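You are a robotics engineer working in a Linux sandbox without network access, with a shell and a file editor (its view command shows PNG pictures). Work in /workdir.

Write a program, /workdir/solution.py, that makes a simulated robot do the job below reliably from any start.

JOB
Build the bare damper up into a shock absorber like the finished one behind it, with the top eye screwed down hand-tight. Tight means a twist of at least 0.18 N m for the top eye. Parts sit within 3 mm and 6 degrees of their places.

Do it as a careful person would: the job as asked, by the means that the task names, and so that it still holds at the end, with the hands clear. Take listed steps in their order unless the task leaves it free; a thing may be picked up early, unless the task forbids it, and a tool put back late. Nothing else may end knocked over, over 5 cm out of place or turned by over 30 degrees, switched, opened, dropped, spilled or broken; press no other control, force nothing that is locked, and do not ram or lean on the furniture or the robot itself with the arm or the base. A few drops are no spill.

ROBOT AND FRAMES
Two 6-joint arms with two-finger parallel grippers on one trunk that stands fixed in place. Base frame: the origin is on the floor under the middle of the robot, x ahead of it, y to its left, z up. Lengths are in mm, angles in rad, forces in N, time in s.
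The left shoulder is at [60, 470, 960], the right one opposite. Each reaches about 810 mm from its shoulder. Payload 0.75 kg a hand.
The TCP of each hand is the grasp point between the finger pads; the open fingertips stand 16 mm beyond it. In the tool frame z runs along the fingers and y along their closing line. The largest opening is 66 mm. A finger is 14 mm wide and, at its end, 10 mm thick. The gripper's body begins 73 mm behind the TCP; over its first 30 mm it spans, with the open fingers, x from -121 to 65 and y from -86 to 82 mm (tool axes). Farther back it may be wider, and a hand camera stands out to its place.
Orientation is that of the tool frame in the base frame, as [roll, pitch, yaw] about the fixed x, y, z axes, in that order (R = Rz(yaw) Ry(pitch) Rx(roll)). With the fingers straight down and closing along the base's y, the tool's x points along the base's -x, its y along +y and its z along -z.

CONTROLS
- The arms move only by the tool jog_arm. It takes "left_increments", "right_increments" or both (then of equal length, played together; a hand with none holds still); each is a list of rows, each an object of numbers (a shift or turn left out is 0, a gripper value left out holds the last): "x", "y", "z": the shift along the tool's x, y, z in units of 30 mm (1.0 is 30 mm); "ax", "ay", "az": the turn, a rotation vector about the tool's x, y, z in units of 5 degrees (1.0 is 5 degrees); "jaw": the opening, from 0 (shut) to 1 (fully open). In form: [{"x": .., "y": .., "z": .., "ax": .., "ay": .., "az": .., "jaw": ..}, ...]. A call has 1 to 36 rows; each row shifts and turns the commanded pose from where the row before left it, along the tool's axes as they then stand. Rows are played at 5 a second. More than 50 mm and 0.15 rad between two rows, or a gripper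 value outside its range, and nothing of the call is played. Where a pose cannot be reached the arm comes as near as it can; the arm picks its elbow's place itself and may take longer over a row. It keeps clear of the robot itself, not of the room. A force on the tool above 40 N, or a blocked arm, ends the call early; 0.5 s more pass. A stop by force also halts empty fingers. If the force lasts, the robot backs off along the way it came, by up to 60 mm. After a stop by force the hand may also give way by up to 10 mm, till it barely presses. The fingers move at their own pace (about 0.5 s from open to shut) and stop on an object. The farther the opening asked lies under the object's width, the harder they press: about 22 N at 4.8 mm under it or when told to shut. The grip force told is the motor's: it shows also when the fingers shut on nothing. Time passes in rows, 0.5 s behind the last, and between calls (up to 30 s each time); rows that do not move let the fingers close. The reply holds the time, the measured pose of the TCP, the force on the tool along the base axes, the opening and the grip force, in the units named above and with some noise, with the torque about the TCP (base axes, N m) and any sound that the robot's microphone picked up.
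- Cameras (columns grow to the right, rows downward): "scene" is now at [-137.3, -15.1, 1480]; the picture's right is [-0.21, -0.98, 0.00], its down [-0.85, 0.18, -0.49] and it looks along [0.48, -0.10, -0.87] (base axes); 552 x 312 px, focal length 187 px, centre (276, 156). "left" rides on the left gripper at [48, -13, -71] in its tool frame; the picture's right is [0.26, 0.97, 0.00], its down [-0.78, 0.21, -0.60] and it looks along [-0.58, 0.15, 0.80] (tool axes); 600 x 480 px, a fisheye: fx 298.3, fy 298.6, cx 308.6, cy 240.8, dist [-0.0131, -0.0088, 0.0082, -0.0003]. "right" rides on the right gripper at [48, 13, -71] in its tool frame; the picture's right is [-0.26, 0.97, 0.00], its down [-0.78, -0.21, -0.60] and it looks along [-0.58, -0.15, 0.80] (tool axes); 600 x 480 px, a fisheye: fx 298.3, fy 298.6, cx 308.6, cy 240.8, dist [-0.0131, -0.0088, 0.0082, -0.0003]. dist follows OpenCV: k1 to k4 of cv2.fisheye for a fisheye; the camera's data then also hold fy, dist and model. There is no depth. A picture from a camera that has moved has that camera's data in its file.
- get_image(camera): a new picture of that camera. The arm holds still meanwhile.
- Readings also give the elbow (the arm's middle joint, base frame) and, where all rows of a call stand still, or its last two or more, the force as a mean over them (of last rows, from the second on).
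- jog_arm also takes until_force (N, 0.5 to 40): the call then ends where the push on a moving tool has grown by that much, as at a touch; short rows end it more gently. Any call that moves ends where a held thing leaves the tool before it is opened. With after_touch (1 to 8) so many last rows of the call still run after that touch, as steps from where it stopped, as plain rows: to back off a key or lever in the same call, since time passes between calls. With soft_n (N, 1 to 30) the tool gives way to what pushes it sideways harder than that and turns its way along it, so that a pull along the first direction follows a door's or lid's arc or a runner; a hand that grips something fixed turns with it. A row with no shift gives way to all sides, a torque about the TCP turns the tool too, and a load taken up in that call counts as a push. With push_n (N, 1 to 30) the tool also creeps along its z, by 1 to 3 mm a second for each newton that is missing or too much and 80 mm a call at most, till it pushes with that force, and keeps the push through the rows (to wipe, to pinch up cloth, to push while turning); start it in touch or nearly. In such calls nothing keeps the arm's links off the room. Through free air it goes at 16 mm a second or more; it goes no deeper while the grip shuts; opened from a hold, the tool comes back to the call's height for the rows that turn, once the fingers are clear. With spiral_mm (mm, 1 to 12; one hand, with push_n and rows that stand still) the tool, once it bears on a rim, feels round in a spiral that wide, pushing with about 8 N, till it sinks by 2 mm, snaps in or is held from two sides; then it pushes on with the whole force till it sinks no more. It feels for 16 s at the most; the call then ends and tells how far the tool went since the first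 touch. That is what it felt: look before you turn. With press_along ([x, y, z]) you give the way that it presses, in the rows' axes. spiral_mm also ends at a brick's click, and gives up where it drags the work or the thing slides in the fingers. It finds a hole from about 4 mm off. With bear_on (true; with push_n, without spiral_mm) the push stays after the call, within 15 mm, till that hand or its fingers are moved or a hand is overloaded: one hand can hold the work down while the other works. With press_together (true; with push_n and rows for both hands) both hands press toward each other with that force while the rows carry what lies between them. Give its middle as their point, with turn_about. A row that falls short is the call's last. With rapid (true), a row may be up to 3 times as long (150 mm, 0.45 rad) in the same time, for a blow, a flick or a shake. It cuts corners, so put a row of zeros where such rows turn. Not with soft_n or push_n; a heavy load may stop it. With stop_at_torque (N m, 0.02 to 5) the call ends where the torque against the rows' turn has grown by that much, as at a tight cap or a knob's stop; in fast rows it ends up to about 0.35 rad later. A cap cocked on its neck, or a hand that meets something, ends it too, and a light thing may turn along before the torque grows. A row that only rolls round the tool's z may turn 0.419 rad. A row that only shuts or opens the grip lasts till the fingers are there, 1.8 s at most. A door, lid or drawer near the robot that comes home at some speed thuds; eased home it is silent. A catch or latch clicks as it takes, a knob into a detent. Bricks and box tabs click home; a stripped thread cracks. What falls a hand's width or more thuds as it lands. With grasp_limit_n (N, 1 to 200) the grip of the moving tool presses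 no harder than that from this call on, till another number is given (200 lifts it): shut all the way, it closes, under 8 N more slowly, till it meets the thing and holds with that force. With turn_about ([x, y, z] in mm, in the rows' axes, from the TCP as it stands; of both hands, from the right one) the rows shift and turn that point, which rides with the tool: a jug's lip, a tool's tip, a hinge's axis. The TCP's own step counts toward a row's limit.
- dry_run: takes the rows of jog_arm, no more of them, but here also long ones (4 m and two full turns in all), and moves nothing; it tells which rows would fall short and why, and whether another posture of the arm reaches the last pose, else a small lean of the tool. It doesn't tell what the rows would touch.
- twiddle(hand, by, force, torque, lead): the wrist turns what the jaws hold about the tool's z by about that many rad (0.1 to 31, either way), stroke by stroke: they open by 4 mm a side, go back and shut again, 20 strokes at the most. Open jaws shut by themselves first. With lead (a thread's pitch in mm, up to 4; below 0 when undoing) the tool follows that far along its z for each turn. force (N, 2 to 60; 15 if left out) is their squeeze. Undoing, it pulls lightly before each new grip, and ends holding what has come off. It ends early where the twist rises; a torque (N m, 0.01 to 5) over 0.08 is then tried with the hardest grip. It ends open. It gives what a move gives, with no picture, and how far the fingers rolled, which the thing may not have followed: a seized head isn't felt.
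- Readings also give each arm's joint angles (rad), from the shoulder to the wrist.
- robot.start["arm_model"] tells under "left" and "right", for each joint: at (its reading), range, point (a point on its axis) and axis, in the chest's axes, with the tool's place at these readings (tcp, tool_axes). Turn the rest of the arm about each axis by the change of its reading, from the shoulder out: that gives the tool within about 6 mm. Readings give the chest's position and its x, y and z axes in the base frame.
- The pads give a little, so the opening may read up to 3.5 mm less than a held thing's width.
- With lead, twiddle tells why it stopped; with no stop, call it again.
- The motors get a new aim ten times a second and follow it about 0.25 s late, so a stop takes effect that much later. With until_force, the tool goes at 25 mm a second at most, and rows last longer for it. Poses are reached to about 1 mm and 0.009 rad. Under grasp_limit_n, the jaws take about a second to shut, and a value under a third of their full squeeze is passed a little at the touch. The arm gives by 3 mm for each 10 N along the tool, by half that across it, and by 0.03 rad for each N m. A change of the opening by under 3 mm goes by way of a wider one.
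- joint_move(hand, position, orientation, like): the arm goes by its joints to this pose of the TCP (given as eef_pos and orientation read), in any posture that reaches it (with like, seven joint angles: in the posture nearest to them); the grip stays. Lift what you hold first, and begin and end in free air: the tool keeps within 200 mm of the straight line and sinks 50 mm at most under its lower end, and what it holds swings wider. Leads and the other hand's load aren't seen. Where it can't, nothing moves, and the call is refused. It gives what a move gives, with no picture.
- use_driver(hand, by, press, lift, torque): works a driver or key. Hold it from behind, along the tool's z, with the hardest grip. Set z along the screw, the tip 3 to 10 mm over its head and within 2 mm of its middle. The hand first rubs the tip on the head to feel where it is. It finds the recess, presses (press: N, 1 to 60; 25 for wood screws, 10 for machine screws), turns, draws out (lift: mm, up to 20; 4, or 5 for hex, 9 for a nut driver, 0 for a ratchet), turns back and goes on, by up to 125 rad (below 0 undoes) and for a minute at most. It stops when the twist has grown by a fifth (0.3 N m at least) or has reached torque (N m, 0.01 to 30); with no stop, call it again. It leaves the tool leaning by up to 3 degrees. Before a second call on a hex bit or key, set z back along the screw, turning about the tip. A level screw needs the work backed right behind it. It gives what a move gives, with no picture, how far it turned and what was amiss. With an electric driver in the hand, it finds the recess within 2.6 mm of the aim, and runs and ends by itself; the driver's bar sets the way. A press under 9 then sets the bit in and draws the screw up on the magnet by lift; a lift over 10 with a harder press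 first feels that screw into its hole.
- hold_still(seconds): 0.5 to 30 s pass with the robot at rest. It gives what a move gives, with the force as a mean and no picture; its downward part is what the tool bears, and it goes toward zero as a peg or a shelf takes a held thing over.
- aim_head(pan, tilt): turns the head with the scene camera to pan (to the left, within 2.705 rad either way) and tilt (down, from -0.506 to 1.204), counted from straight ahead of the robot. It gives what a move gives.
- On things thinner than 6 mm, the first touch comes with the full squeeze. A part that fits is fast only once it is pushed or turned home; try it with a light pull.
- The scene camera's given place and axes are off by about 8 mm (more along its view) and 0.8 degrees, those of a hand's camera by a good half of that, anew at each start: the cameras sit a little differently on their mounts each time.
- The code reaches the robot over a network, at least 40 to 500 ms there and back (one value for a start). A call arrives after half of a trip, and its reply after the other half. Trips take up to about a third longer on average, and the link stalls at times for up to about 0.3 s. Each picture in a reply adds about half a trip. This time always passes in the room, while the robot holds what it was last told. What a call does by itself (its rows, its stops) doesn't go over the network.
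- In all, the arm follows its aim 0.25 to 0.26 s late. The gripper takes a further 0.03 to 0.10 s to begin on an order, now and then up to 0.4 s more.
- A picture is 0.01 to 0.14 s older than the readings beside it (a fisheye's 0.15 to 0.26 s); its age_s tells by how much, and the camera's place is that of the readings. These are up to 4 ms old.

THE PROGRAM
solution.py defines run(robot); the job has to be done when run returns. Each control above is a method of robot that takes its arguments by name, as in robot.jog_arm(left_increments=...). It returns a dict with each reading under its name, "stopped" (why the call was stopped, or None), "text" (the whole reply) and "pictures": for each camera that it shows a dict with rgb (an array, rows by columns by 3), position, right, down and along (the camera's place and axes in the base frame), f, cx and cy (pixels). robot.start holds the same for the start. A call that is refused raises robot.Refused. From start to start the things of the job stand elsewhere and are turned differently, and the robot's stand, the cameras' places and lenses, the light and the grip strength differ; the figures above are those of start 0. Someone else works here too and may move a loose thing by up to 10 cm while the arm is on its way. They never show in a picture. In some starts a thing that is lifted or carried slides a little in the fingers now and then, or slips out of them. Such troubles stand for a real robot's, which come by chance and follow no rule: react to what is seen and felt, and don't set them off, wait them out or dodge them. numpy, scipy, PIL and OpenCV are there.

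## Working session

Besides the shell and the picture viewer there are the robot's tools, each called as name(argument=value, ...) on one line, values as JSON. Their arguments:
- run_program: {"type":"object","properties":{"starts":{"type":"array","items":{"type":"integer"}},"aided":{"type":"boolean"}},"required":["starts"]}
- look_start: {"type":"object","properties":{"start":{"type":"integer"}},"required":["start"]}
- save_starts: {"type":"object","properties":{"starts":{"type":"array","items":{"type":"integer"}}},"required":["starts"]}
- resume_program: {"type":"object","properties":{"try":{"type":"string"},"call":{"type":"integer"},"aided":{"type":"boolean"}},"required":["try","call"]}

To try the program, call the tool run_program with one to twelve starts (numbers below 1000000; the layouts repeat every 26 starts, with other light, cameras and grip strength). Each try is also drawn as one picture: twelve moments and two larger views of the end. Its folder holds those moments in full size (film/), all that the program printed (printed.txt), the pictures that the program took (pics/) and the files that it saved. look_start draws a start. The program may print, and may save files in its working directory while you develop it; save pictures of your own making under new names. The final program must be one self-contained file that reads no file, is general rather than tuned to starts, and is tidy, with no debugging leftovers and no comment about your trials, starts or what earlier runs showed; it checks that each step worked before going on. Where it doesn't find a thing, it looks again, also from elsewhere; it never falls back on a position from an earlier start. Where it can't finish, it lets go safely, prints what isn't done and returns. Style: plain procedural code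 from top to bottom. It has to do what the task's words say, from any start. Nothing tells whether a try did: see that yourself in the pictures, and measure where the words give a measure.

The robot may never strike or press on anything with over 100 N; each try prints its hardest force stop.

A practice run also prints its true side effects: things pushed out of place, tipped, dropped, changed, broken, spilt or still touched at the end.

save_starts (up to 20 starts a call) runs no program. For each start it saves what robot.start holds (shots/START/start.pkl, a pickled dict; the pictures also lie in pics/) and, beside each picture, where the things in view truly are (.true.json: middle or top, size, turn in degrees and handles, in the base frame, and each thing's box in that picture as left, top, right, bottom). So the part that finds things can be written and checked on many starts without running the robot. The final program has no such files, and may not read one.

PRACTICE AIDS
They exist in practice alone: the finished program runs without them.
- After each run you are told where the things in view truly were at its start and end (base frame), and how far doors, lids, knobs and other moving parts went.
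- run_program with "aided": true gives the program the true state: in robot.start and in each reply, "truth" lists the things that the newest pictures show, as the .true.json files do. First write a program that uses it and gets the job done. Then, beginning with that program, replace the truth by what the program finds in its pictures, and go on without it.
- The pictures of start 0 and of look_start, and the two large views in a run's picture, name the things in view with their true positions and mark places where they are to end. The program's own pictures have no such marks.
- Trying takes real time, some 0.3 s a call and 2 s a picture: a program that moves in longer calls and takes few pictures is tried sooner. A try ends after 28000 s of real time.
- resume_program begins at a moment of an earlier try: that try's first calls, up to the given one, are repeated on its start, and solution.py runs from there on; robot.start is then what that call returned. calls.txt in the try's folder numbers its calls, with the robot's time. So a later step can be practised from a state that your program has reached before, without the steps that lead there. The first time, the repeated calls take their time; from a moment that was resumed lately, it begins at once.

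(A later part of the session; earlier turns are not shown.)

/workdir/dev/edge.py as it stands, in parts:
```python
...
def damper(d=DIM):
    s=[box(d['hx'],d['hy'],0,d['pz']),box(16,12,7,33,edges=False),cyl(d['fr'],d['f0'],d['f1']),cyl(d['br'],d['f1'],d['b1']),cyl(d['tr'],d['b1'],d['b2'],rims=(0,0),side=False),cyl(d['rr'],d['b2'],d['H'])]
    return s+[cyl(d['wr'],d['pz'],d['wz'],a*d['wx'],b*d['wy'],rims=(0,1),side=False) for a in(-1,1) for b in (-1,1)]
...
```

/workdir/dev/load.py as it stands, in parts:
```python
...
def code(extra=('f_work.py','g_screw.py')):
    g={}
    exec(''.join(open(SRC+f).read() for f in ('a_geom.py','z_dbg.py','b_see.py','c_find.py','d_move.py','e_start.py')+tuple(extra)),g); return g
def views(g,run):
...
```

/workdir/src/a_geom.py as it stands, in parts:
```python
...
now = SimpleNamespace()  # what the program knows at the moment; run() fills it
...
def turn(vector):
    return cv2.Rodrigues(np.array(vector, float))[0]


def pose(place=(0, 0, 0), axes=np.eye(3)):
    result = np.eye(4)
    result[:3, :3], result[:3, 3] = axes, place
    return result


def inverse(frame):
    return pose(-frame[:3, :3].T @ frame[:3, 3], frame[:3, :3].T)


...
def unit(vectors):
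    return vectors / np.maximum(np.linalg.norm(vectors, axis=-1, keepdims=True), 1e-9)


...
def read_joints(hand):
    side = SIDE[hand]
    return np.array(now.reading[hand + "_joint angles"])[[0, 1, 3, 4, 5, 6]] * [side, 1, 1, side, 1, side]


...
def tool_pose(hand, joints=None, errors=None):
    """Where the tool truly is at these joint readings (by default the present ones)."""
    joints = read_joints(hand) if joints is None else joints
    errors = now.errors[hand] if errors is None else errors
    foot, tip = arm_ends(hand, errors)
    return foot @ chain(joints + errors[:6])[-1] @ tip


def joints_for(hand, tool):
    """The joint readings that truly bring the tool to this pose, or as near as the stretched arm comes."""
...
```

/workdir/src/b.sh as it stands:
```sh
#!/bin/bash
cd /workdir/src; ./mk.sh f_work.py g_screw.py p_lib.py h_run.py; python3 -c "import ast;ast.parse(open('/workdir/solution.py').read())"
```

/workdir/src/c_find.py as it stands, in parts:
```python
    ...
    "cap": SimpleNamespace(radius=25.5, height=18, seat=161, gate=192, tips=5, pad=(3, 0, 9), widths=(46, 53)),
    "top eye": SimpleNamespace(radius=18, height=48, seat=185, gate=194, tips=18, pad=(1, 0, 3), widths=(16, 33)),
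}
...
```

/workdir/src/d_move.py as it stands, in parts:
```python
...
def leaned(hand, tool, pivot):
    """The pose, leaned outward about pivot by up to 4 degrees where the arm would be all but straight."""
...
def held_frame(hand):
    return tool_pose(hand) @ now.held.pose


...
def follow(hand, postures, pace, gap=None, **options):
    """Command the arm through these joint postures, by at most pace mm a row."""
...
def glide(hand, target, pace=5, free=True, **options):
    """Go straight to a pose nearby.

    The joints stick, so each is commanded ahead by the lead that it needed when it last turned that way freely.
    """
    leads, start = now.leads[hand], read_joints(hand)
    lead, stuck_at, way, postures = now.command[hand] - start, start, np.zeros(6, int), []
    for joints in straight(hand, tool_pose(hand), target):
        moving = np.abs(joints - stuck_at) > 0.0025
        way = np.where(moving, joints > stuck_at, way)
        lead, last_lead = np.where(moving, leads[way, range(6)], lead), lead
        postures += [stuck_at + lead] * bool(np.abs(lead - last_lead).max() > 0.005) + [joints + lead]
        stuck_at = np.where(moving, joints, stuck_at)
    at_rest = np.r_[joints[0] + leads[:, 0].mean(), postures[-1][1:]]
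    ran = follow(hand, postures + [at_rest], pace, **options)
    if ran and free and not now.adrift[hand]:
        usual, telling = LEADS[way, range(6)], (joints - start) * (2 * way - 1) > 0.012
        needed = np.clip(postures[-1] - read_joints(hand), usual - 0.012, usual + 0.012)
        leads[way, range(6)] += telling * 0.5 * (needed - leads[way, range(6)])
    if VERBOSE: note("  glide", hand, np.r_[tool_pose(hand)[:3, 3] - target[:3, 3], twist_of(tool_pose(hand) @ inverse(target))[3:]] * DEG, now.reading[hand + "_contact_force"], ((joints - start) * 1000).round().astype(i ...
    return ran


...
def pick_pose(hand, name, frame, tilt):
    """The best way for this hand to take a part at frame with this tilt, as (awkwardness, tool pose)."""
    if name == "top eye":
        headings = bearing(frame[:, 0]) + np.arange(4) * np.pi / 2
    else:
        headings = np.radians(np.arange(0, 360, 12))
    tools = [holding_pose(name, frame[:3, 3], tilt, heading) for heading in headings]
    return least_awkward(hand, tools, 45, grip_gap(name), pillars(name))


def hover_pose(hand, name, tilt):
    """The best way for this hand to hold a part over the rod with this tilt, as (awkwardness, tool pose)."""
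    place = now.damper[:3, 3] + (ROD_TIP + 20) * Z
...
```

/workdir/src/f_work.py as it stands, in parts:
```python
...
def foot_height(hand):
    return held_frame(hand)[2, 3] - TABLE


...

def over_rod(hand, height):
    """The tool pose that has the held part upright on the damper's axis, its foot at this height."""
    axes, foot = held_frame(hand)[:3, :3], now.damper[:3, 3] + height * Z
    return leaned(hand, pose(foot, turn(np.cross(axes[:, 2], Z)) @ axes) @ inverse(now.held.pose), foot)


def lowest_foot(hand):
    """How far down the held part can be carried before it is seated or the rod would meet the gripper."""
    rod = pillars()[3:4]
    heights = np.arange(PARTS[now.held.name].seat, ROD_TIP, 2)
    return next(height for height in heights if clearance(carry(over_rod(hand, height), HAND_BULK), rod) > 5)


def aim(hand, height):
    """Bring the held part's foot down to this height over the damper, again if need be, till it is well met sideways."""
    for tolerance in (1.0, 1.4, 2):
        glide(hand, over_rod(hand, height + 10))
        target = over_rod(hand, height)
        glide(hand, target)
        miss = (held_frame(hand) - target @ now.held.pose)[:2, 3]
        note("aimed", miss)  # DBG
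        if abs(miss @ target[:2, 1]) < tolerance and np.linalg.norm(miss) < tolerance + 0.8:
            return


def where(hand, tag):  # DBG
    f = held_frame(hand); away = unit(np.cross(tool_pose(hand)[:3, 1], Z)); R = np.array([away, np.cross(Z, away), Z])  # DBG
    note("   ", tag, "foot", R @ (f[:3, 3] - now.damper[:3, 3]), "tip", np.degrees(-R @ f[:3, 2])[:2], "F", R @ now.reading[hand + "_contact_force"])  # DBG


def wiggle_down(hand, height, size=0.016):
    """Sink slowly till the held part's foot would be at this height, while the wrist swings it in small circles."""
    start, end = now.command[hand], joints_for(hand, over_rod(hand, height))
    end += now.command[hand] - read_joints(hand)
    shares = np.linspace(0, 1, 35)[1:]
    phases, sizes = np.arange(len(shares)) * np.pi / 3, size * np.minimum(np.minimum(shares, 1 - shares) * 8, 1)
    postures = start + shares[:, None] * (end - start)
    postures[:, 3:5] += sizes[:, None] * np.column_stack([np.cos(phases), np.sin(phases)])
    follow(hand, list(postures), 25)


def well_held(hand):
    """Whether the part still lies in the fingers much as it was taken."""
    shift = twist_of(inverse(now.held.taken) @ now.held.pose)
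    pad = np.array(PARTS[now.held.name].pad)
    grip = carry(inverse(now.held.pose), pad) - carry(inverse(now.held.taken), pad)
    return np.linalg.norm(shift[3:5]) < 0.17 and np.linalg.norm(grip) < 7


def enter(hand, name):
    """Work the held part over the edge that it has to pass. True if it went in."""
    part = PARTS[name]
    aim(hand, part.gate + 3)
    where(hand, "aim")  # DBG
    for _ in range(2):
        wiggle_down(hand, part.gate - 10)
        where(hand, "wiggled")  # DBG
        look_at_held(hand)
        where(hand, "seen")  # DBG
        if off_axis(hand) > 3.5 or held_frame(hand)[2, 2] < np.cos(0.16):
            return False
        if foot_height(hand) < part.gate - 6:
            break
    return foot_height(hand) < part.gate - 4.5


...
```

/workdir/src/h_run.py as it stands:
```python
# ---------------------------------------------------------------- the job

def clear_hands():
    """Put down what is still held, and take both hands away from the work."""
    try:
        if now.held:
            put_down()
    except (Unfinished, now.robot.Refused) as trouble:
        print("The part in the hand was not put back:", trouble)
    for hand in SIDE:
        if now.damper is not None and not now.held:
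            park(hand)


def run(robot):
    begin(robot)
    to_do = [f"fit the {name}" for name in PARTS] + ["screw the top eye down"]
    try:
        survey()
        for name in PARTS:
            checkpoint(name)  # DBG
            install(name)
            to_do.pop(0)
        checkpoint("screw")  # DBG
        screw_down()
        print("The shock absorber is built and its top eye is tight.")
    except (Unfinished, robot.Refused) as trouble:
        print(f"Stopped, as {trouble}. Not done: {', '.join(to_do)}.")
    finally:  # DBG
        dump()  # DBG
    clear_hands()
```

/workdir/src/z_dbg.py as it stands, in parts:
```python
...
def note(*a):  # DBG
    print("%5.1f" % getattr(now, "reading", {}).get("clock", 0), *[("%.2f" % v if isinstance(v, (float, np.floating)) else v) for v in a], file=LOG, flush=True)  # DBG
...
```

```bash
cd /workdir; grep -v "route\|picture" runs/024_start1/log.txt | awk '$1>330' | cut -c1-120 | sed -E 's/ +/ /g' | head -64; echo ======; grep -v "route\|picture" runs/024_start9/log.txt | awk '$1>305' | cut -c1-150 | sed -E 's/ +/ /g' | head -24
```

```text
337.9 aim foot [ -1.16 4.1 193.9 ] tip [ 0.02 -0.19] F [1.2 0.53 2.2 ]
345.6 mid foot [ 0.41 1.72 192.72] tip [0.45 0.13] F [0.87 0.32 6.3 ]
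353.4 end foot [ 1.87 1.7 194.04] tip [0.48 0.23] F [-5.26 1.41 6. ]
353.4 truth [('eye', [380.0, -47.0, 945.0], -39.0, 1)]
353.4 in hand top eye [-0.01 0.21 -0.02 0.48 -0. 0.11] [17.04 -1.54 30.27] 0.59 29.50
353.4 seen foot [ 1.66 1.7 194.02] tip [-0. 0.24] F [-5.26 1.41 6. ]
353.4 TRIAL C tilt 22.00 w 29.50 z 945.00 miss pivot 0.48
357.2 truth [('eye', [380.0, -47.0, 965.0], -39.0, 1)]
357.2 in hand top eye [-0.05 -0.08 0.01 -0.11 0.08 0.04] [16.96 -1.59 30.3 ] 0.63 29.50
357.2 damper right 0.79 [-0.39 -0.31 -0.12 -0.06 0. 0.07]
373.2 aim foot [ -1.89 5.79 198.21] tip [8.46 0.26] F [0.22 1.18 2.1 ]
376.1 land foot [ 0.08 6.02 193.79] tip [9.17 0.12] F [0.98 0.12 8.6 ]
383.9 slide foot [ 6.27 4.53 195.49] tip [9.48 0.12] F [-6.68 2.42 3.3 ]
389.2 end foot [ 6.25 2.34 193.62] tip [1.46 0.18] F [-3.97 0.72 3.5 ]
389.2 truth [('eye', [381.0, -43.0, 945.0], -38.0, 2)]
389.2 in hand top eye [ 0.19 0.1 0.06 -0.03 -0.23 0.2 ] [17.03 -1.4 30.21] 0.62 29.50
389.2 seen foot [ 6.14 2.53 193.67] tip [1.49 0.41] F [-3.97 0.72 3.5 ]
389.2 TRIAL D tilt 22.00 w 29.50 z 945.00 miss pivot 0.23
392.6 truth [('eye', [381.0, -43.0, 961.0], -39.0, 2)]
392.6 in hand top eye [-0.04 0.02 0.03 -0.05 0.08 0.05] [17.03 -1.44 30.18] 0.62 29.50
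392.6 damper right 0.79 [ 0.81 -0.49 0.15 -0.02 -0.02 -0.02]
403.1 aim foot [ -1.48 1.05 194.41] tip [-0.21 0.4 ] F [ 0.22 -0.69 3. ]
410.8 end foot [ -0.12 0.02 185.15] tip [-0.04 -0.04] F [-2.8 -0.32 10.4 ]
410.8 truth [('eye', [380.0, -50.0, 938.0], -41.0, 0)]
410.8 in hand top eye [-0.25 0.61 0.08 0.93 0.39 0.06] [17.52 -1.67 29.8 ] 0.61 29.60
410.8 seen foot [ -0.73 -0.22 185.23] tip [-0.97 -0.42] F [-2.8 -0.32 10.4 ]
410.8 TRIAL A tilt 22.00 w 29.60 z 938.00 IN pivot 1.01
414.7 truth [('eye', [380.0, -49.0, 964.0], -41.0, 1)]
414.7 in hand top eye [-0.01 -0.42 -0.1 -0.46 0.01 -0.2 ] [17.2 -1.69 30.1 ] 0.63 29.60
414.7 damper right 0.79 [ 0.13 -1.06 -0.22 -0.1 -0.04 0.01]
430.3 aim foot [ 0.61 5.2 193.56] tip [-0.23 0.32] F [ 1.47 -0.94 3.4 ]
438.1 mid foot [ 3.28 4.35 193.54] tip [0.88 0.26] F [0.2 0.97 5.2 ]
445.8 end foot [ 3.5 1.2 194.16] tip [1.05 0.36] F [3.69 1.14 7.9 ]
445.8 truth [('eye', [381.0, -47.0, 945.0], -40.0, 2)]
445.8 in hand top eye [ 0. 0.13 -0.03 0.36 0.05 0.16] [17.32 -1.69 30.06] 0.61 29.60
445.8 seen foot [ 3.37 1.21 194.13] tip [0.69 0.31] F [3.69 1.14 7.9 ]
445.8 TRIAL B tilt 22.00 w 29.60 z 945.00 miss pivot 0.36
449.7 truth [('eye', [381.0, -45.0, 962.0], -41.0, 2)]
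449.7 in hand top eye [ 0.03 0.01 0.06 -0.15 -0.03 0.02] [17.3 -1.66 30. ] 0.61 29.60
449.7 damper right 0.77 [-0.05 0.18 0.1 -0.07 0.02 0.06]
466.1 aim foot [ -1.21 4.65 196.67] tip [8.61 0.36] F [ 0.94 -0.7 2.9 ]
468.6 land foot [ 0.69 4.45 194.59] tip [9.13 0.5 ] F [-1.45 -0.34 7.7 ]
476.3 slide foot [ 7.4 4.1 195.32] tip [ 9.87 -0.03] F [-5.52 0.26 4.3 ]
481.3 end foot [ 5.72 4.78 193.57] tip [1.57 0.77] F [-6.35 -0.04 2.8 ]
481.3 truth [('eye', [380.0, -43.0, 946.0], -40.0, 3)]
481.3 in hand top eye [-0.04 0.07 0.02 0.01 0.05 -0.12] [17.35 -1.7 29.94] 0.60 29.60
481.3 seen foot [ 5.65 4.74 193.59] tip [1.55 0.72] F [-6.35 -0.04 2.8 ]
481.3 TRIAL D tilt 22.00 w 29.60 z 946.00 miss pivot 0.06
484.8 truth [('eye', [380.0, -42.0, 962.0], -41.0, 3)]
484.8 in hand top eye [-0.13 -0.11 -0.03 -0.07 0.24 -0.01] [17.26 -1.83 30.02] 0.63 29.60
484.8 damper right 0.77 [ 0.81 -0.18 0.02 -0.05 -0.04 0.02]
500.0 aim foot [ -0.69 4.62 193.41] tip [-0.32 0.32] F [-0.64 -0.3 4.1 ]
507.8 end foot [ 5.61 3.16 194.23] tip [1.71 0.18] F [ 3.06 0.81 10.8 ]
507.8 truth [('eye', [381.0, -44.0, 945.0], -40.0, 3)]
507.8 in hand top eye [ 0. 0.19 -0.06 0.38 0.01 0.09] [17.45 -1.83 29.98] 0.59 29.60
507.8 seen foot [ 5.43 3.17 194.17] tip [1.32 0.17] F [ 3.06 0.81 10.8 ]
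507.8 TRIAL A tilt 22.00 w 29.60 z 945.00 miss pivot 0.38
512.1 truth [('eye', [380.0, -43.0, 965.0], -41.0, 3)]
512.1 in hand top eye [-0.07 -0.12 0.01 -0.16 0.15 0.03] [17.34 -1.9 30.03] 0.61 29.60
512.1 damper right 0.77 [-0.16 -0.65 -0.52 -0.12 0.07 0.02]
528.2 aim foot [ -0.65 4.74 193.72] tip [0.08 0.32] F [ 0.56 -0.83 3.1 ]
535.9 mid foot [ 1.81 3.75 193.87] tip [0.56 0.3 ] F [-4.44 0.9 3.2 ]
543.7 end foot [ 4.11 0.19 193.45] tip [1.03 0.22] F [-1.16 0.67 6.7 ]
543.7 truth [('eye', [382.0, -47.0, 945.0], -40.0, 2)]
======
307.0 truth [('eye', [379.0, -152.0, 964.0], 49.0, 1)]
307.0 in hand top eye [-0.38 -0.02 -0.06 -0.05 0.53 0.11] [10.32 0.47 33.55] 0.61 20.90
307.0 damper right 0.68 [ 0.08 0.25 0.69 0.08 -0.09 0.11]
312.3 aim foot [ -1.43 -0.7 194.64] tip [-0.26 -0.09] F [ 1.18 -0.3 2.4 ]
320.1 end foot [ -0.63 0.41 185.47] tip [0.05 0.22] F [ 1.52 -0.54 9.5 ]
320.1 truth [('eye', [380.0, -150.0, 938.0], 49.0, 0)]
320.1 in hand top eye [-0.02 0. 0.06 0.02 0.04 0.02] [10.29 0.47 33.49] 0.59 20.90
320.1 seen foot [ -0.61 0.41 185.53] tip [0.1 0.19] F [ 1.52 -0.54 9.5 ]
320.1 TRIAL A tilt 22.00 w 20.90 z 938.00 IN pivot 0.05
324.0 truth [('eye', [380.0, -150.0, 938.0], 49.0, 0)]
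324.0 in hand top eye [-4.86 0.21 -5.85 0.22 1.88 0.08] [ 7.33 0.27 40.49] 0.57 20.90
324.0 damper right 0.68 [-0.23 0.07 -0.25 0.18 -0.08 0.11]
340.2 aim foot [ -7.29 0.63 195.49] tip [-1.19 0.09] F [-15.83 1.76 0.8 ]
348.0 mid foot [ -3.8 0.35 194.09] tip [-0.31 0.32] F [-15.08 1.34 12.1 ]
355.8 end foot [ -0.5 -0.15 192.1 ] tip [ 0.27 -0.26] F [-26.19 1.61 15.7 ]
355.8 truth [('eye', [380.0, -150.0, 938.0], 48.0, 0)]
355.8 in hand top eye [-0.74 -0.16 -7.26 -0.22 -0.45 0.13] [ 8.49 0.48 47.7 ] 0.58 20.70
355.8 seen foot [ 0.28 -0.02 184.84] tip [-0.18 -0.03] F [-26.19 1.61 15.7 ]
355.8 TRIAL C tilt 22.00 w 20.70 z 938.00 IN pivot 0.50
360.0 jog right {} stopped in row 14 (right hand): the held thing left the tool; the commanded pose is now the measured one {}
360.0 the top eye has left the fingers
363.4 truth [('eye', [380.0, -150.0, 938.0], 49.0, 0)]
363.4 damper right 0.69 [-0.02 -0.46 0.51 -0.19 0.11 -0.09]
363.4 candidate top eye [ 379.79 -267.15 729.62] 103.80 0.99 0.38
```

```bash
cd /workdir/src
python3 - <<'E'
s=open('c_find.py').read()
s=s.replace("seat=185, gate=194, tips=18, pad=(1, 0, 3)","seat=185, gate=193, tips=18, pad=(0, 0, 3)")
open('c_find.py','w').write(s)
s=open('d_move.py').read()
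s=s.replace("(joints - start) * (2 * way - 1) > 0.012","(joints - start) * (2 * way - 1) > [0.004] + [0.012] * 5")
open('d_move.py','w').write(s)
s=open('f_work.py').read()
a=s.index("def over_rod(hand"); b=s.index("def lowest_foot")
s=s[:a]+'''def over_rod(hand, height, ahead=0.0):
    """The tool pose that has the held part upright on the damper's axis, its foot at this height.

    ahead shifts the part away from the wrist.
    """
    axes = held_frame(hand)[:3, :3]
    foot = now.damper[:3, 3] + height * Z + ahead * unit(np.cross(tool_pose(hand)[:3, 1], Z))
    return leaned(hand, pose(foot, turn(np.cross(axes[:, 2], Z)) @ axes) @ inverse(now.held.pose), foot)


'''+s[b:]
a=s.index("def aim(hand"); b=s.index("def where(")
s=s[:a]+'''def aim(hand, height, ahead=0.0):
    """Bring the held part's foot down to this height over the damper, again if need be, till it is well met."""
    allowance = np.zeros(3)
    for tolerance, gain in ((1.0, 0.3), (1.3, 0.7), (1.6, 0.7), (2, 0)):
        glide(hand, pose(allowance) @ over_rod(hand, height + 10, ahead))
        target = over_rod(hand, height, ahead)
        glide(hand, pose(allowance) @ target)
        miss = (held_frame(hand) - target @ now.held.pose)[:3, 3] * [1, 1, 0]
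        note("aimed", miss)  # DBG
        if abs(miss @ target[:3, 1]) < tolerance and np.linalg.norm(miss) < tolerance + 0.8:
            return
        allowance -= gain * miss


'''+s[b:]
a=s.index("def wiggle_down("); b=s.index("def well_held")
s=s[:a]+'''def wiggle_down(hand, height, ahead=0.0, swings=(0.016, 0.016)):
    """Sink slowly till the held part's foot would be at this height, while the wrist swings it round a little."""
    start = now.command[hand]
    way = joints_for(hand, over_rod(hand, height, ahead)) - read_joints(hand)
    shares = np.linspace(0, 1, 35)[1:, None]
    phases, fading = np.arange(len(shares)) * np.pi / 3, np.minimum(np.minimum(shares, 1 - shares) * 8, 1)
    postures = start + shares * way
    postures[:, 3:5] += fading * swings * np.column_stack([np.cos(phases), np.sin(phases)])
    follow(hand, list(postures), 25)


'''+s[b:]
s=s.replace('''    aim(hand, part.gate + 3)
    where(hand, "aim")  # DBG
''','''    if name == "top eye":
        aim(hand, part.gate + 3, -1.5)
        where(hand, "aim")  # DBG
        wiggle_down(hand, part.gate - 3, -1.5, (0.01, 0.004))
        if foot_height(hand) > part.gate - 2:
            wiggle_down(hand, part.gate - 5, 1.5, (0.014, 0.006))
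    else:
        aim(hand, part.gate + 3)
    where(hand, "aim")  # DBG
''')
open('f_work.py','w').write(s)
E
./b.sh
```

```text
(no output)
```

run_program(starts=[0,13,2,3,5,6,8,11,12,14,15,17], aided=true)

```text
start 0: the program ran to its end; ended at 594 s after 190 calls; force stops 0; side effects: none; picture: runs/025_start0/film.png
truly, at the start (base frame, mm): spring collar middle [508.0, -10.0, 739.0], turned -177.0 degrees; yellow bump stop middle [397.0, -9.0, 741.0], turned 54.0 degrees; red shock spring middle [327.0, 158.0, 787.0], turned -143.0 degrees; black spring cap middle [264.0, 64.0, 739.0], turned -39.0 degrees; top eye middle [473.0, 217.0, 754.0], turned -169.0 degrees
truly, at the end (base frame, mm): spring collar middle [375.0, 92.0, 783.0], turned -137.0 degrees; yellow bump stop middle [375.0, 92.0, 856.0], turned 63.0 degrees; red shock spring middle [375.0, 92.0, 839.0], turned -168.0 degrees; black spring cap middle [375.0, 92.0, 900.0], turned -54.0 degrees; top eye middle [375.0, 92.0, 933.0], turned 106.0 degrees
The shock absorber is built and its top eye is tight.

start 13: the program ran to its end; ended at 599 s after 202 calls; force stops 0; side effects: none; picture: runs/025_start13/film.png
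truly, at the start (base frame, mm): spring collar middle [303.0, 128.0, 739.0], turned 25.0 degrees; yellow bump stop middle [246.0, 62.0, 741.0], turned -54.0 degrees; red shock spring middle [478.0, 170.0, 787.0], turned 155.0 degrees; black spring cap middle [349.0, 203.0, 739.0], turned -97.0 degrees; top eye middle [455.0, -71.0, 754.0], turned 56.0 degrees
truly, at the end (base frame, mm): spring collar middle [410.0, 57.0, 783.0], turned 58.0 degrees; yellow bump stop middle [410.0, 57.0, 856.0], turned 60.0 degrees; red shock spring middle [410.0, 56.0, 839.0], turned 140.0 degrees; black spring cap middle [410.0, 57.0, 900.0], turned -110.0 degrees; top eye middle [410.0, 57.0, 933.0], turned 25.0 degrees
The shock absorber is built and its top eye is tight.

start 2: the program ran to its end; ended at 549 s after 193 calls; force stops 0; side effects: none; picture: runs/025_start2/film.png
truly, at the start (base frame, mm): spring collar middle [258.0, 138.0, 739.0], turned 12.0 degrees; yellow bump stop middle [433.0, 4.0, 741.0], turned -76.0 degrees; red shock spring middle [304.0, 241.0, 787.0], turned -1.0 degrees; black spring cap middle [369.0, -73.0, 739.0], turned -111.0 degrees; top eye middle [351.0, 165.0, 754.0], turned -53.0 degrees; silver gear shaft middle [370.0, -315.0, 777.0], turned 90.0 degrees; small red-sealed bearing middle [285.0, -315.0, 742.0], turned 90.0 degrees
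truly, at the end (base frame, mm): spring collar middle [330.0, 50.0, 783.0], turned -57.0 degrees; yellow bump stop middle [330.0, 50.0, 856.0], turned -73.0 degrees; red shock spring middle [330.0, 50.0, 839.0], turned -10.0 degrees; black spring cap middle [330.0, 50.0, 900.0], turned -134.0 degrees; top eye middle [330.0, 50.0, 933.0], turned -89.0 degrees; brown gear shaft middle [370.0, -379.0, 777.0], turned 90.0 degrees; silver gear shaft middle [370.0, -315.0, 777.0], turned 90.0 degrees; large red-sealed bearing middle [285.0, -379.0, 744.0], turned 90.0 degrees; shaft block middle [325.0, -347.0, 742.0], turned -90.0 degrees; small red-sealed bearing middle [285.0, -315.0, 742.0], turned 90.0 degrees; small silver gear middle [495.0, -420.0, 740.0], turned 70.0 degrees; medium brown gear middle [495.0, -335.0, 740.0], turned -120.0 degrees; large brown gear middle [495.0, -510.0, 740.0], turned -52.0 degrees; long gear tray middle [495.0, -555.0, 735.0], turned -90.0 degrees; large silver gear middle [495.0, -595.0, 740.0], turned -137.0 degrees
the top eye has left the fingers
The shock absorber is built and its top eye is tight.

start 3: the program ran to its end; ended at 532 s after 179 calls; force stops 0; side effects: none; picture: runs/025_start3/film.png
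truly, at the start (base frame, mm): spring collar middle [477.0, -39.0, 739.0], turned 61.0 degrees; yellow bump stop middle [478.0, -204.0, 741.0], turned 121.0 degrees; red shock spring middle [433.0, -123.0, 787.0], turned -105.0 degrees; black spring cap middle [249.0, -245.0, 739.0], turned 164.0 degrees; top eye middle [345.0, 47.0, 754.0], turned -55.0 degrees
truly, at the end (base frame, mm): spring collar middle [330.0, -150.0, 783.0], turned 76.0 degrees; yellow bump stop middle [330.0, -150.0, 856.0], turned -92.0 degrees; red shock spring middle [330.0, -151.0, 839.0], turned -103.0 degrees; black spring cap middle [330.0, -150.0, 900.0], turned 24.0 degrees; top eye middle [330.0, -150.0, 933.0], turned -70.0 degrees; silver gear shaft middle [370.0, -515.0, 777.0], turned 90.0 degrees; brown gear shaft middle [370.0, -579.0, 777.0], turned 90.0 degrees; small red-sealed bearing middle [285.0, -515.0, 742.0], turned 90.0 degrees; shaft block middle [325.0, -547.0, 742.0], turned -90.0 degrees; large red-sealed bearing middle [285.0, -579.0, 744.0], turned 90.0 degrees; medium brown gear middle [495.0, -535.0, 740.0], turned -120.0 degrees; small silver gear middle [495.0, -620.0, 740.0], turned 70.0 degrees
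The shock absorber is built and its top eye is tight.

start 5: the program ran to its end; ended at 395 s after 139 calls; force stops 0; side effects: none; picture: runs/025_start5/film.png
truly, at the start (base frame, mm): spring collar middle [374.0, 224.0, 739.0], turned 176.0 degrees; yellow bump stop middle [454.0, 75.0, 741.0], turned 125.0 degrees; red shock spring middle [422.0, -107.0, 787.0], turned -147.0 degrees; black spring cap middle [290.0, -42.0, 739.0], turned -32.0 degrees; top eye middle [490.0, 189.0, 754.0], turned -83.0 degrees; silver gear shaft middle [370.0, -315.0, 777.0], turned 90.0 degrees; small red-sealed bearing middle [285.0, -315.0, 742.0], turned 90.0 degrees
truly, at the end (base frame, mm): spring collar middle [330.0, 50.0, 783.0], turned 158.0 degrees; yellow bump stop middle [330.0, 50.0, 856.0], turned 115.0 degrees; red shock spring middle [330.0, 51.0, 839.0], turned -122.0 degrees; black spring cap middle [330.0, 50.0, 900.0], turned -6.0 degrees; top eye middle [464.0, 187.0, 741.0], turned -77.0 degrees; brown gear shaft middle [370.0, -379.0, 777.0], turned 90.0 degrees; silver gear shaft middle [370.0, -315.0, 777.0], turned 90.0 degrees; large red-sealed bearing middle [285.0, -379.0, 744.0], turned 90.0 degrees; shaft block middle [325.0, -347.0, 742.0], turned -90.0 degrees; small red-sealed bearing middle [285.0, -315.0, 742.0], turned 90.0 degrees; small silver gear middle [495.0, -420.0, 740.0], turned 70.0 degrees; medium brown gear middle [495.0, -335.0, 740.0], turned -120.0 degrees; large brown gear middle [495.0, -510.0, 740.0], turned -52.0 degrees; long gear tray middle [495.0, -555.0, 735.0], turned -90.0 degrees; large silver gear middle [495.0, -595.0, 740.0], turned -137.0 degrees
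the top eye has left the fingers
Stopped, as the fingers do not get hold of the top eye. Not done: fit the top eye, screw the top eye down.

start 6: the program ran to its end; ended at 580 s after 199 calls; force stops 0; side effects: none; picture: runs/025_start6/film.png
truly, at the start (base frame, mm): spring collar middle [383.0, 45.0, 739.0], turned 56.0 degrees; yellow bump stop middle [567.0, -71.0, 741.0], turned -123.0 degrees; red shock spring middle [469.0, 48.0, 787.0], turned -41.0 degrees; black spring cap middle [412.0, -204.0, 739.0], turned 170.0 degrees; top eye middle [347.0, -31.0, 754.0], turned -102.0 degrees; silver gear shaft middle [470.0, -415.0, 777.0], turned 90.0 degrees; small red-sealed bearing middle [385.0, -415.0, 742.0], turned 90.0 degrees; brown gear shaft middle [470.0, -479.0, 777.0], turned 90.0 degrees; shaft block middle [425.0, -447.0, 742.0], turned -90.0 degrees; large red-sealed bearing middle [385.0, -479.0, 744.0], turned 90.0 degrees
truly, at the end (base frame, mm): spring collar middle [430.0, -50.0, 783.0], turned 75.0 degrees; yellow bump stop middle [430.0, -50.0, 856.0], turned -96.0 degrees; red shock spring middle [430.0, -51.0, 839.0], turned 12.0 degrees; black spring cap middle [430.0, -50.0, 900.0], turned 172.0 degrees; top eye middle [430.0, -50.0, 933.0], turned -70.0 degrees; silver gear shaft middle [470.0, -415.0, 777.0], turned 90.0 degrees; brown gear shaft middle [470.0, -479.0, 777.0], turned 90.0 degrees; small red-sealed bearing middle [385.0, -415.0, 742.0], turned 90.0 degrees; large red-sealed bearing middle [385.0, -479.0, 744.0], turned 90.0 degrees; shaft block middle [425.0, -447.0, 742.0], turned -90.0 degrees; medium brown gear middle [595.0, -435.0, 740.0], turned -120.0 degrees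; small silver gear middle [595.0, -520.0, 740.0], turned 70.0 degrees
The shock absorber is built and its top eye is tight.

start 8: the program ran to its end; ended at 609 s after 201 calls; force stops 0; side effects: none; picture: runs/025_start8/film.png
truly, at the start (base frame, mm): spring collar middle [421.0, -83.0, 739.0], turned 145.0 degrees; yellow bump stop middle [360.0, 71.0, 741.0], turned 0.0 degrees; red shock spring middle [435.0, 95.0, 787.0], turned -55.0 degrees; black spring cap middle [287.0, -174.0, 739.0], turned -135.0 degrees; top eye middle [353.0, 135.0, 754.0], turned -24.0 degrees; silver gear shaft middle [370.0, -415.0, 777.0], turned 90.0 degrees; small red-sealed bearing middle [285.0, -415.0, 742.0], turned 90.0 degrees
truly, at the end (base frame, mm): spring collar middle [330.0, -50.0, 783.0], turned -121.0 degrees; yellow bump stop middle [330.0, -50.0, 856.0], turned -4.0 degrees; red shock spring middle [330.0, -51.0, 839.0], turned -71.0 degrees; black spring cap middle [330.0, -50.0, 900.0], turned -113.0 degrees; top eye middle [330.0, -50.0, 933.0], turned 175.0 degrees; silver gear shaft middle [370.0, -415.0, 777.0], turned 90.0 degrees; brown gear shaft middle [370.0, -479.0, 777.0], turned 90.0 degrees; small red-sealed bearing middle [285.0, -415.0, 742.0], turned 90.0 degrees; large red-sealed bearing middle [285.0, -479.0, 744.0], turned 90.0 degrees; shaft block middle [325.0, -447.0, 742.0], turned -90.0 degrees; medium brown gear middle [495.0, -435.0, 740.0], turned -120.0 degrees; small silver gear middle [495.0, -520.0, 740.0], turned 70.0 degrees; large brown gear middle [495.0, -610.0, 740.0], turned -52.0 degrees
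the spring has left the fingers
The shock absorber is built and its top eye is tight.

start 11: the program ran to its end; ended at 531 s after 185 calls; force stops 0; side effects: none; picture: runs/025_start11/film.png
truly, at the start (base frame, mm): spring collar middle [553.0, 200.0, 739.0], turned -33.0 degrees; yellow bump stop middle [468.0, 138.0, 741.0], turned -141.0 degrees; red shock spring middle [388.0, -92.0, 787.0], turned -132.0 degrees; black spring cap middle [469.0, 13.0, 739.0], turned -10.0 degrees; top eye middle [335.0, -4.0, 754.0], turned 178.0 degrees; silver gear shaft middle [420.0, -265.0, 777.0], turned 90.0 degrees; small red-sealed bearing middle [335.0, -265.0, 742.0], turned 90.0 degrees; shaft block middle [375.0, -297.0, 742.0], turned -90.0 degrees; brown gear shaft middle [420.0, -329.0, 777.0], turned 90.0 degrees; large red-sealed bearing middle [335.0, -329.0, 744.0], turned 90.0 degrees
truly, at the end (base frame, mm): spring collar middle [380.0, 100.0, 783.0], turned -52.0 degrees; yellow bump stop middle [380.0, 100.0, 856.0], turned -165.0 degrees; red shock spring middle [381.0, 100.0, 839.0], turned -99.0 degrees; black spring cap middle [380.0, 100.0, 900.0], turned -9.0 degrees; top eye middle [380.0, 100.0, 933.0], turned -167.0 degrees; brown gear shaft middle [420.0, -329.0, 777.0], turned 90.0 degrees; silver gear shaft middle [420.0, -265.0, 777.0], turned 90.0 degrees; large red-sealed bearing middle [335.0, -329.0, 744.0], turned 90.0 degrees; shaft block middle [375.0, -297.0, 742.0], turned -90.0 degrees; small red-sealed bearing middle [335.0, -265.0, 742.0], turned 90.0 degrees; large brown gear middle [545.0, -460.0, 740.0], turned -52.0 degrees; small silver gear middle [545.0, -370.0, 740.0],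 turned 70.0 degrees; long gear tray middle [545.0, -505.0, 735.0], turned -90.0 degrees; large silver gear middle [545.0, -545.0, 740.0], turned -137.0 degrees; medium brown gear middle [545.0, -285.0, 740.0], turned -120.0 degrees; shaft bridge middle [375.0, -695.0, 736.0], turned 0.0 degrees
The shock absorber is built and its top eye is tight.

start 12: the program ran to its end; ended at 513 s after 184 calls; force stops 0; side effects: none; picture: runs/025_start12/film.png
truly, at the start (base frame, mm): spring collar middle [558.0, -139.0, 739.0], turned 63.0 degrees; yellow bump stop middle [431.0, -298.0, 741.0], turned 6.0 degrees; red shock spring middle [560.0, 40.0, 787.0], turned -116.0 degrees; black spring cap middle [355.0, -379.0, 739.0], turned -55.0 degrees; top eye middle [341.0, -166.0, 754.0], turned 6.0 degrees; silver gear shaft middle [470.0, -515.0, 777.0], turned 90.0 degrees; small red-sealed bearing middle [385.0, -515.0, 742.0], turned 90.0 degrees; brown gear shaft middle [470.0, -579.0, 777.0], turned 90.0 degrees; shaft block middle [425.0, -547.0, 742.0], turned -90.0 degrees
truly, at the end (base frame, mm): spring collar middle [430.0, -150.0, 783.0], turned 70.0 degrees; yellow bump stop middle [430.0, -150.0, 856.0], turned 25.0 degrees; red shock spring middle [429.0, -149.0, 839.0], turned 158.0 degrees; black spring cap middle [430.0, -150.0, 900.0], turned -38.0 degrees; top eye middle [430.0, -150.0, 933.0], turned 12.0 degrees; silver gear shaft middle [470.0, -515.0, 777.0], turned 90.0 degrees; small red-sealed bearing middle [385.0, -515.0, 742.0], turned 90.0 degrees; brown gear shaft middle [470.0, -579.0, 777.0], turned 90.0 degrees; large red-sealed bearing middle [385.0, -579.0, 744.0], turned 90.0 degrees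; shaft block middle [425.0, -547.0, 742.0], turned -90.0 degrees
The shock absorber is built and its top eye is tight.

start 14: the program ran to its end; ended at 533 s after 186 calls; force stops 0; side effects: none; picture: runs/025_start14/film.png
truly, at the start (base frame, mm): spring collar middle [493.0, -60.0, 739.0], turned -154.0 degrees; yellow bump stop middle [556.0, 10.0, 741.0], turned 42.0 degrees; red shock spring middle [476.0, 44.0, 787.0], turned -171.0 degrees; black spring cap middle [322.0, 72.0, 739.0], turned -45.0 degrees; top eye middle [283.0, -175.0, 754.0], turned 168.0 degrees; silver gear shaft middle [370.0, -415.0, 777.0], turned 90.0 degrees; small red-sealed bearing middle [285.0, -415.0, 742.0], turned 90.0 degrees
truly, at the end (base frame, mm): spring collar middle [330.0, -50.0, 783.0], turned -160.0 degrees; yellow bump stop middle [330.0, -50.0, 856.0], turned -52.0 degrees; red shock spring middle [331.0, -49.0, 839.0], turned 173.0 degrees; black spring cap middle [330.0, -50.0, 900.0], turned -61.0 degrees; top eye middle [330.0, -50.0, 933.0], turned -164.0 degrees; silver gear shaft middle [370.0, -415.0, 777.0], turned 90.0 degrees; brown gear shaft middle [370.0, -479.0, 777.0], turned 90.0 degrees; small red-sealed bearing middle [285.0, -415.0, 742.0], turned 90.0 degrees; large red-sealed bearing middle [285.0, -479.0, 744.0], turned 90.0 degrees; shaft block middle [325.0, -447.0, 742.0], turned -90.0 degrees; medium brown gear middle [495.0, -435.0, 740.0], turned -120.0 degrees; small silver gear middle [495.0, -520.0, 740.0], turned 70.0 degrees
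The shock absorber is built and its top eye is tight.

start 15: the program ran to its end; ended at 547 s after 188 calls; force stops 0; side effects: none; picture: runs/025_start15/film.png
truly, at the start (base frame, mm): spring collar middle [305.0, -294.0, 739.0], turned 165.0 degrees; yellow bump stop middle [248.0, -83.0, 741.0], turned -81.0 degrees; red shock spring middle [433.0, 26.0, 787.0], turned -113.0 degrees; black spring cap middle [434.0, -248.0, 739.0], turned 79.0 degrees; top eye middle [446.0, -106.0, 754.0], turned -130.0 degrees; silver gear shaft middle [370.0, -465.0, 777.0], turned 90.0 degrees
truly, at the end (base frame, mm): spring collar middle [330.0, -100.0, 783.0], turned -165.0 degrees; yellow bump stop middle [330.0, -100.0, 856.0], turned -51.0 degrees; red shock spring middle [330.0, -101.0, 839.0], turned -115.0 degrees; black spring cap middle [330.0, -100.0, 900.0], turned -36.0 degrees; top eye middle [330.0, -100.0, 933.0], turned -159.0 degrees; silver gear shaft middle [370.0, -465.0, 777.0], turned 90.0 degrees; brown gear shaft middle [370.0, -529.0, 777.0], turned 90.0 degrees; small red-sealed bearing middle [285.0, -465.0, 742.0], turned 90.0 degrees; shaft block middle [325.0, -497.0, 742.0], turned -90.0 degrees; large red-sealed bearing middle [285.0, -529.0, 744.0], turned 90.0 degrees; medium brown gear middle [495.0, -485.0, 740.0], turned -120.0 degrees; small silver gear middle [495.0, -570.0, 740.0], turned 70.0 degrees
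the top eye has left the fingers
The shock absorber is built and its top eye is tight.

start 17: the program ran to its end; ended at 589 s after 188 calls; force stops 0; side effects: none; picture: runs/025_start17/film.png
truly, at the start (base frame, mm): spring collar middle [255.0, -108.0, 739.0], turned 40.0 degrees; yellow bump stop middle [298.0, 35.0, 741.0], turned 72.0 degrees; red shock spring middle [415.0, -10.0, 787.0], turned -86.0 degrees; black spring cap middle [348.0, -210.0, 739.0], turned 152.0 degrees; top eye middle [451.0, -129.0, 754.0], turned 145.0 degrees; silver gear shaft middle [370.0, -465.0, 777.0], turned 90.0 degrees; small red-sealed bearing middle [285.0, -465.0, 742.0], turned 90.0 degrees; brown gear shaft middle [370.0, -529.0, 777.0], turned 90.0 degrees; shaft block middle [325.0, -497.0, 742.0], turned -90.0 degrees; medium brown gear middle [495.0, -485.0, 740.0], turned -120.0 degrees; large red-sealed bearing middle [285.0, -529.0, 744.0], turned 90.0 degrees
truly, at the end (base frame, mm): spring collar middle [330.0, -100.0, 783.0], turned -55.0 degrees; yellow bump stop middle [330.0, -100.0, 856.0], turned 66.0 degrees; red shock spring middle [330.0, -99.0, 839.0], turned -80.0 degrees; black spring cap middle [330.0, -100.0, 900.0], turned 158.0 degrees; top eye middle [330.0, -100.0, 933.0], turned 114.0 degrees; silver gear shaft middle [370.0, -465.0, 777.0], turned 90.0 degrees; brown gear shaft middle [370.0, -529.0, 777.0], turned 90.0 degrees; small red-sealed bearing middle [285.0, -465.0, 742.0], turned 90.0 degrees; shaft block middle [325.0, -497.0, 742.0], turned -90.0 degrees; large red-sealed bearing middle [285.0, -529.0, 744.0], turned 90.0 degrees; medium brown gear middle [495.0, -485.0, 740.0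], turned -120.0 degrees; small silver gear middle [495.0, -570.0, 740.0], turned 70.0 degrees
The shock absorber is built and its top eye is tight.
```

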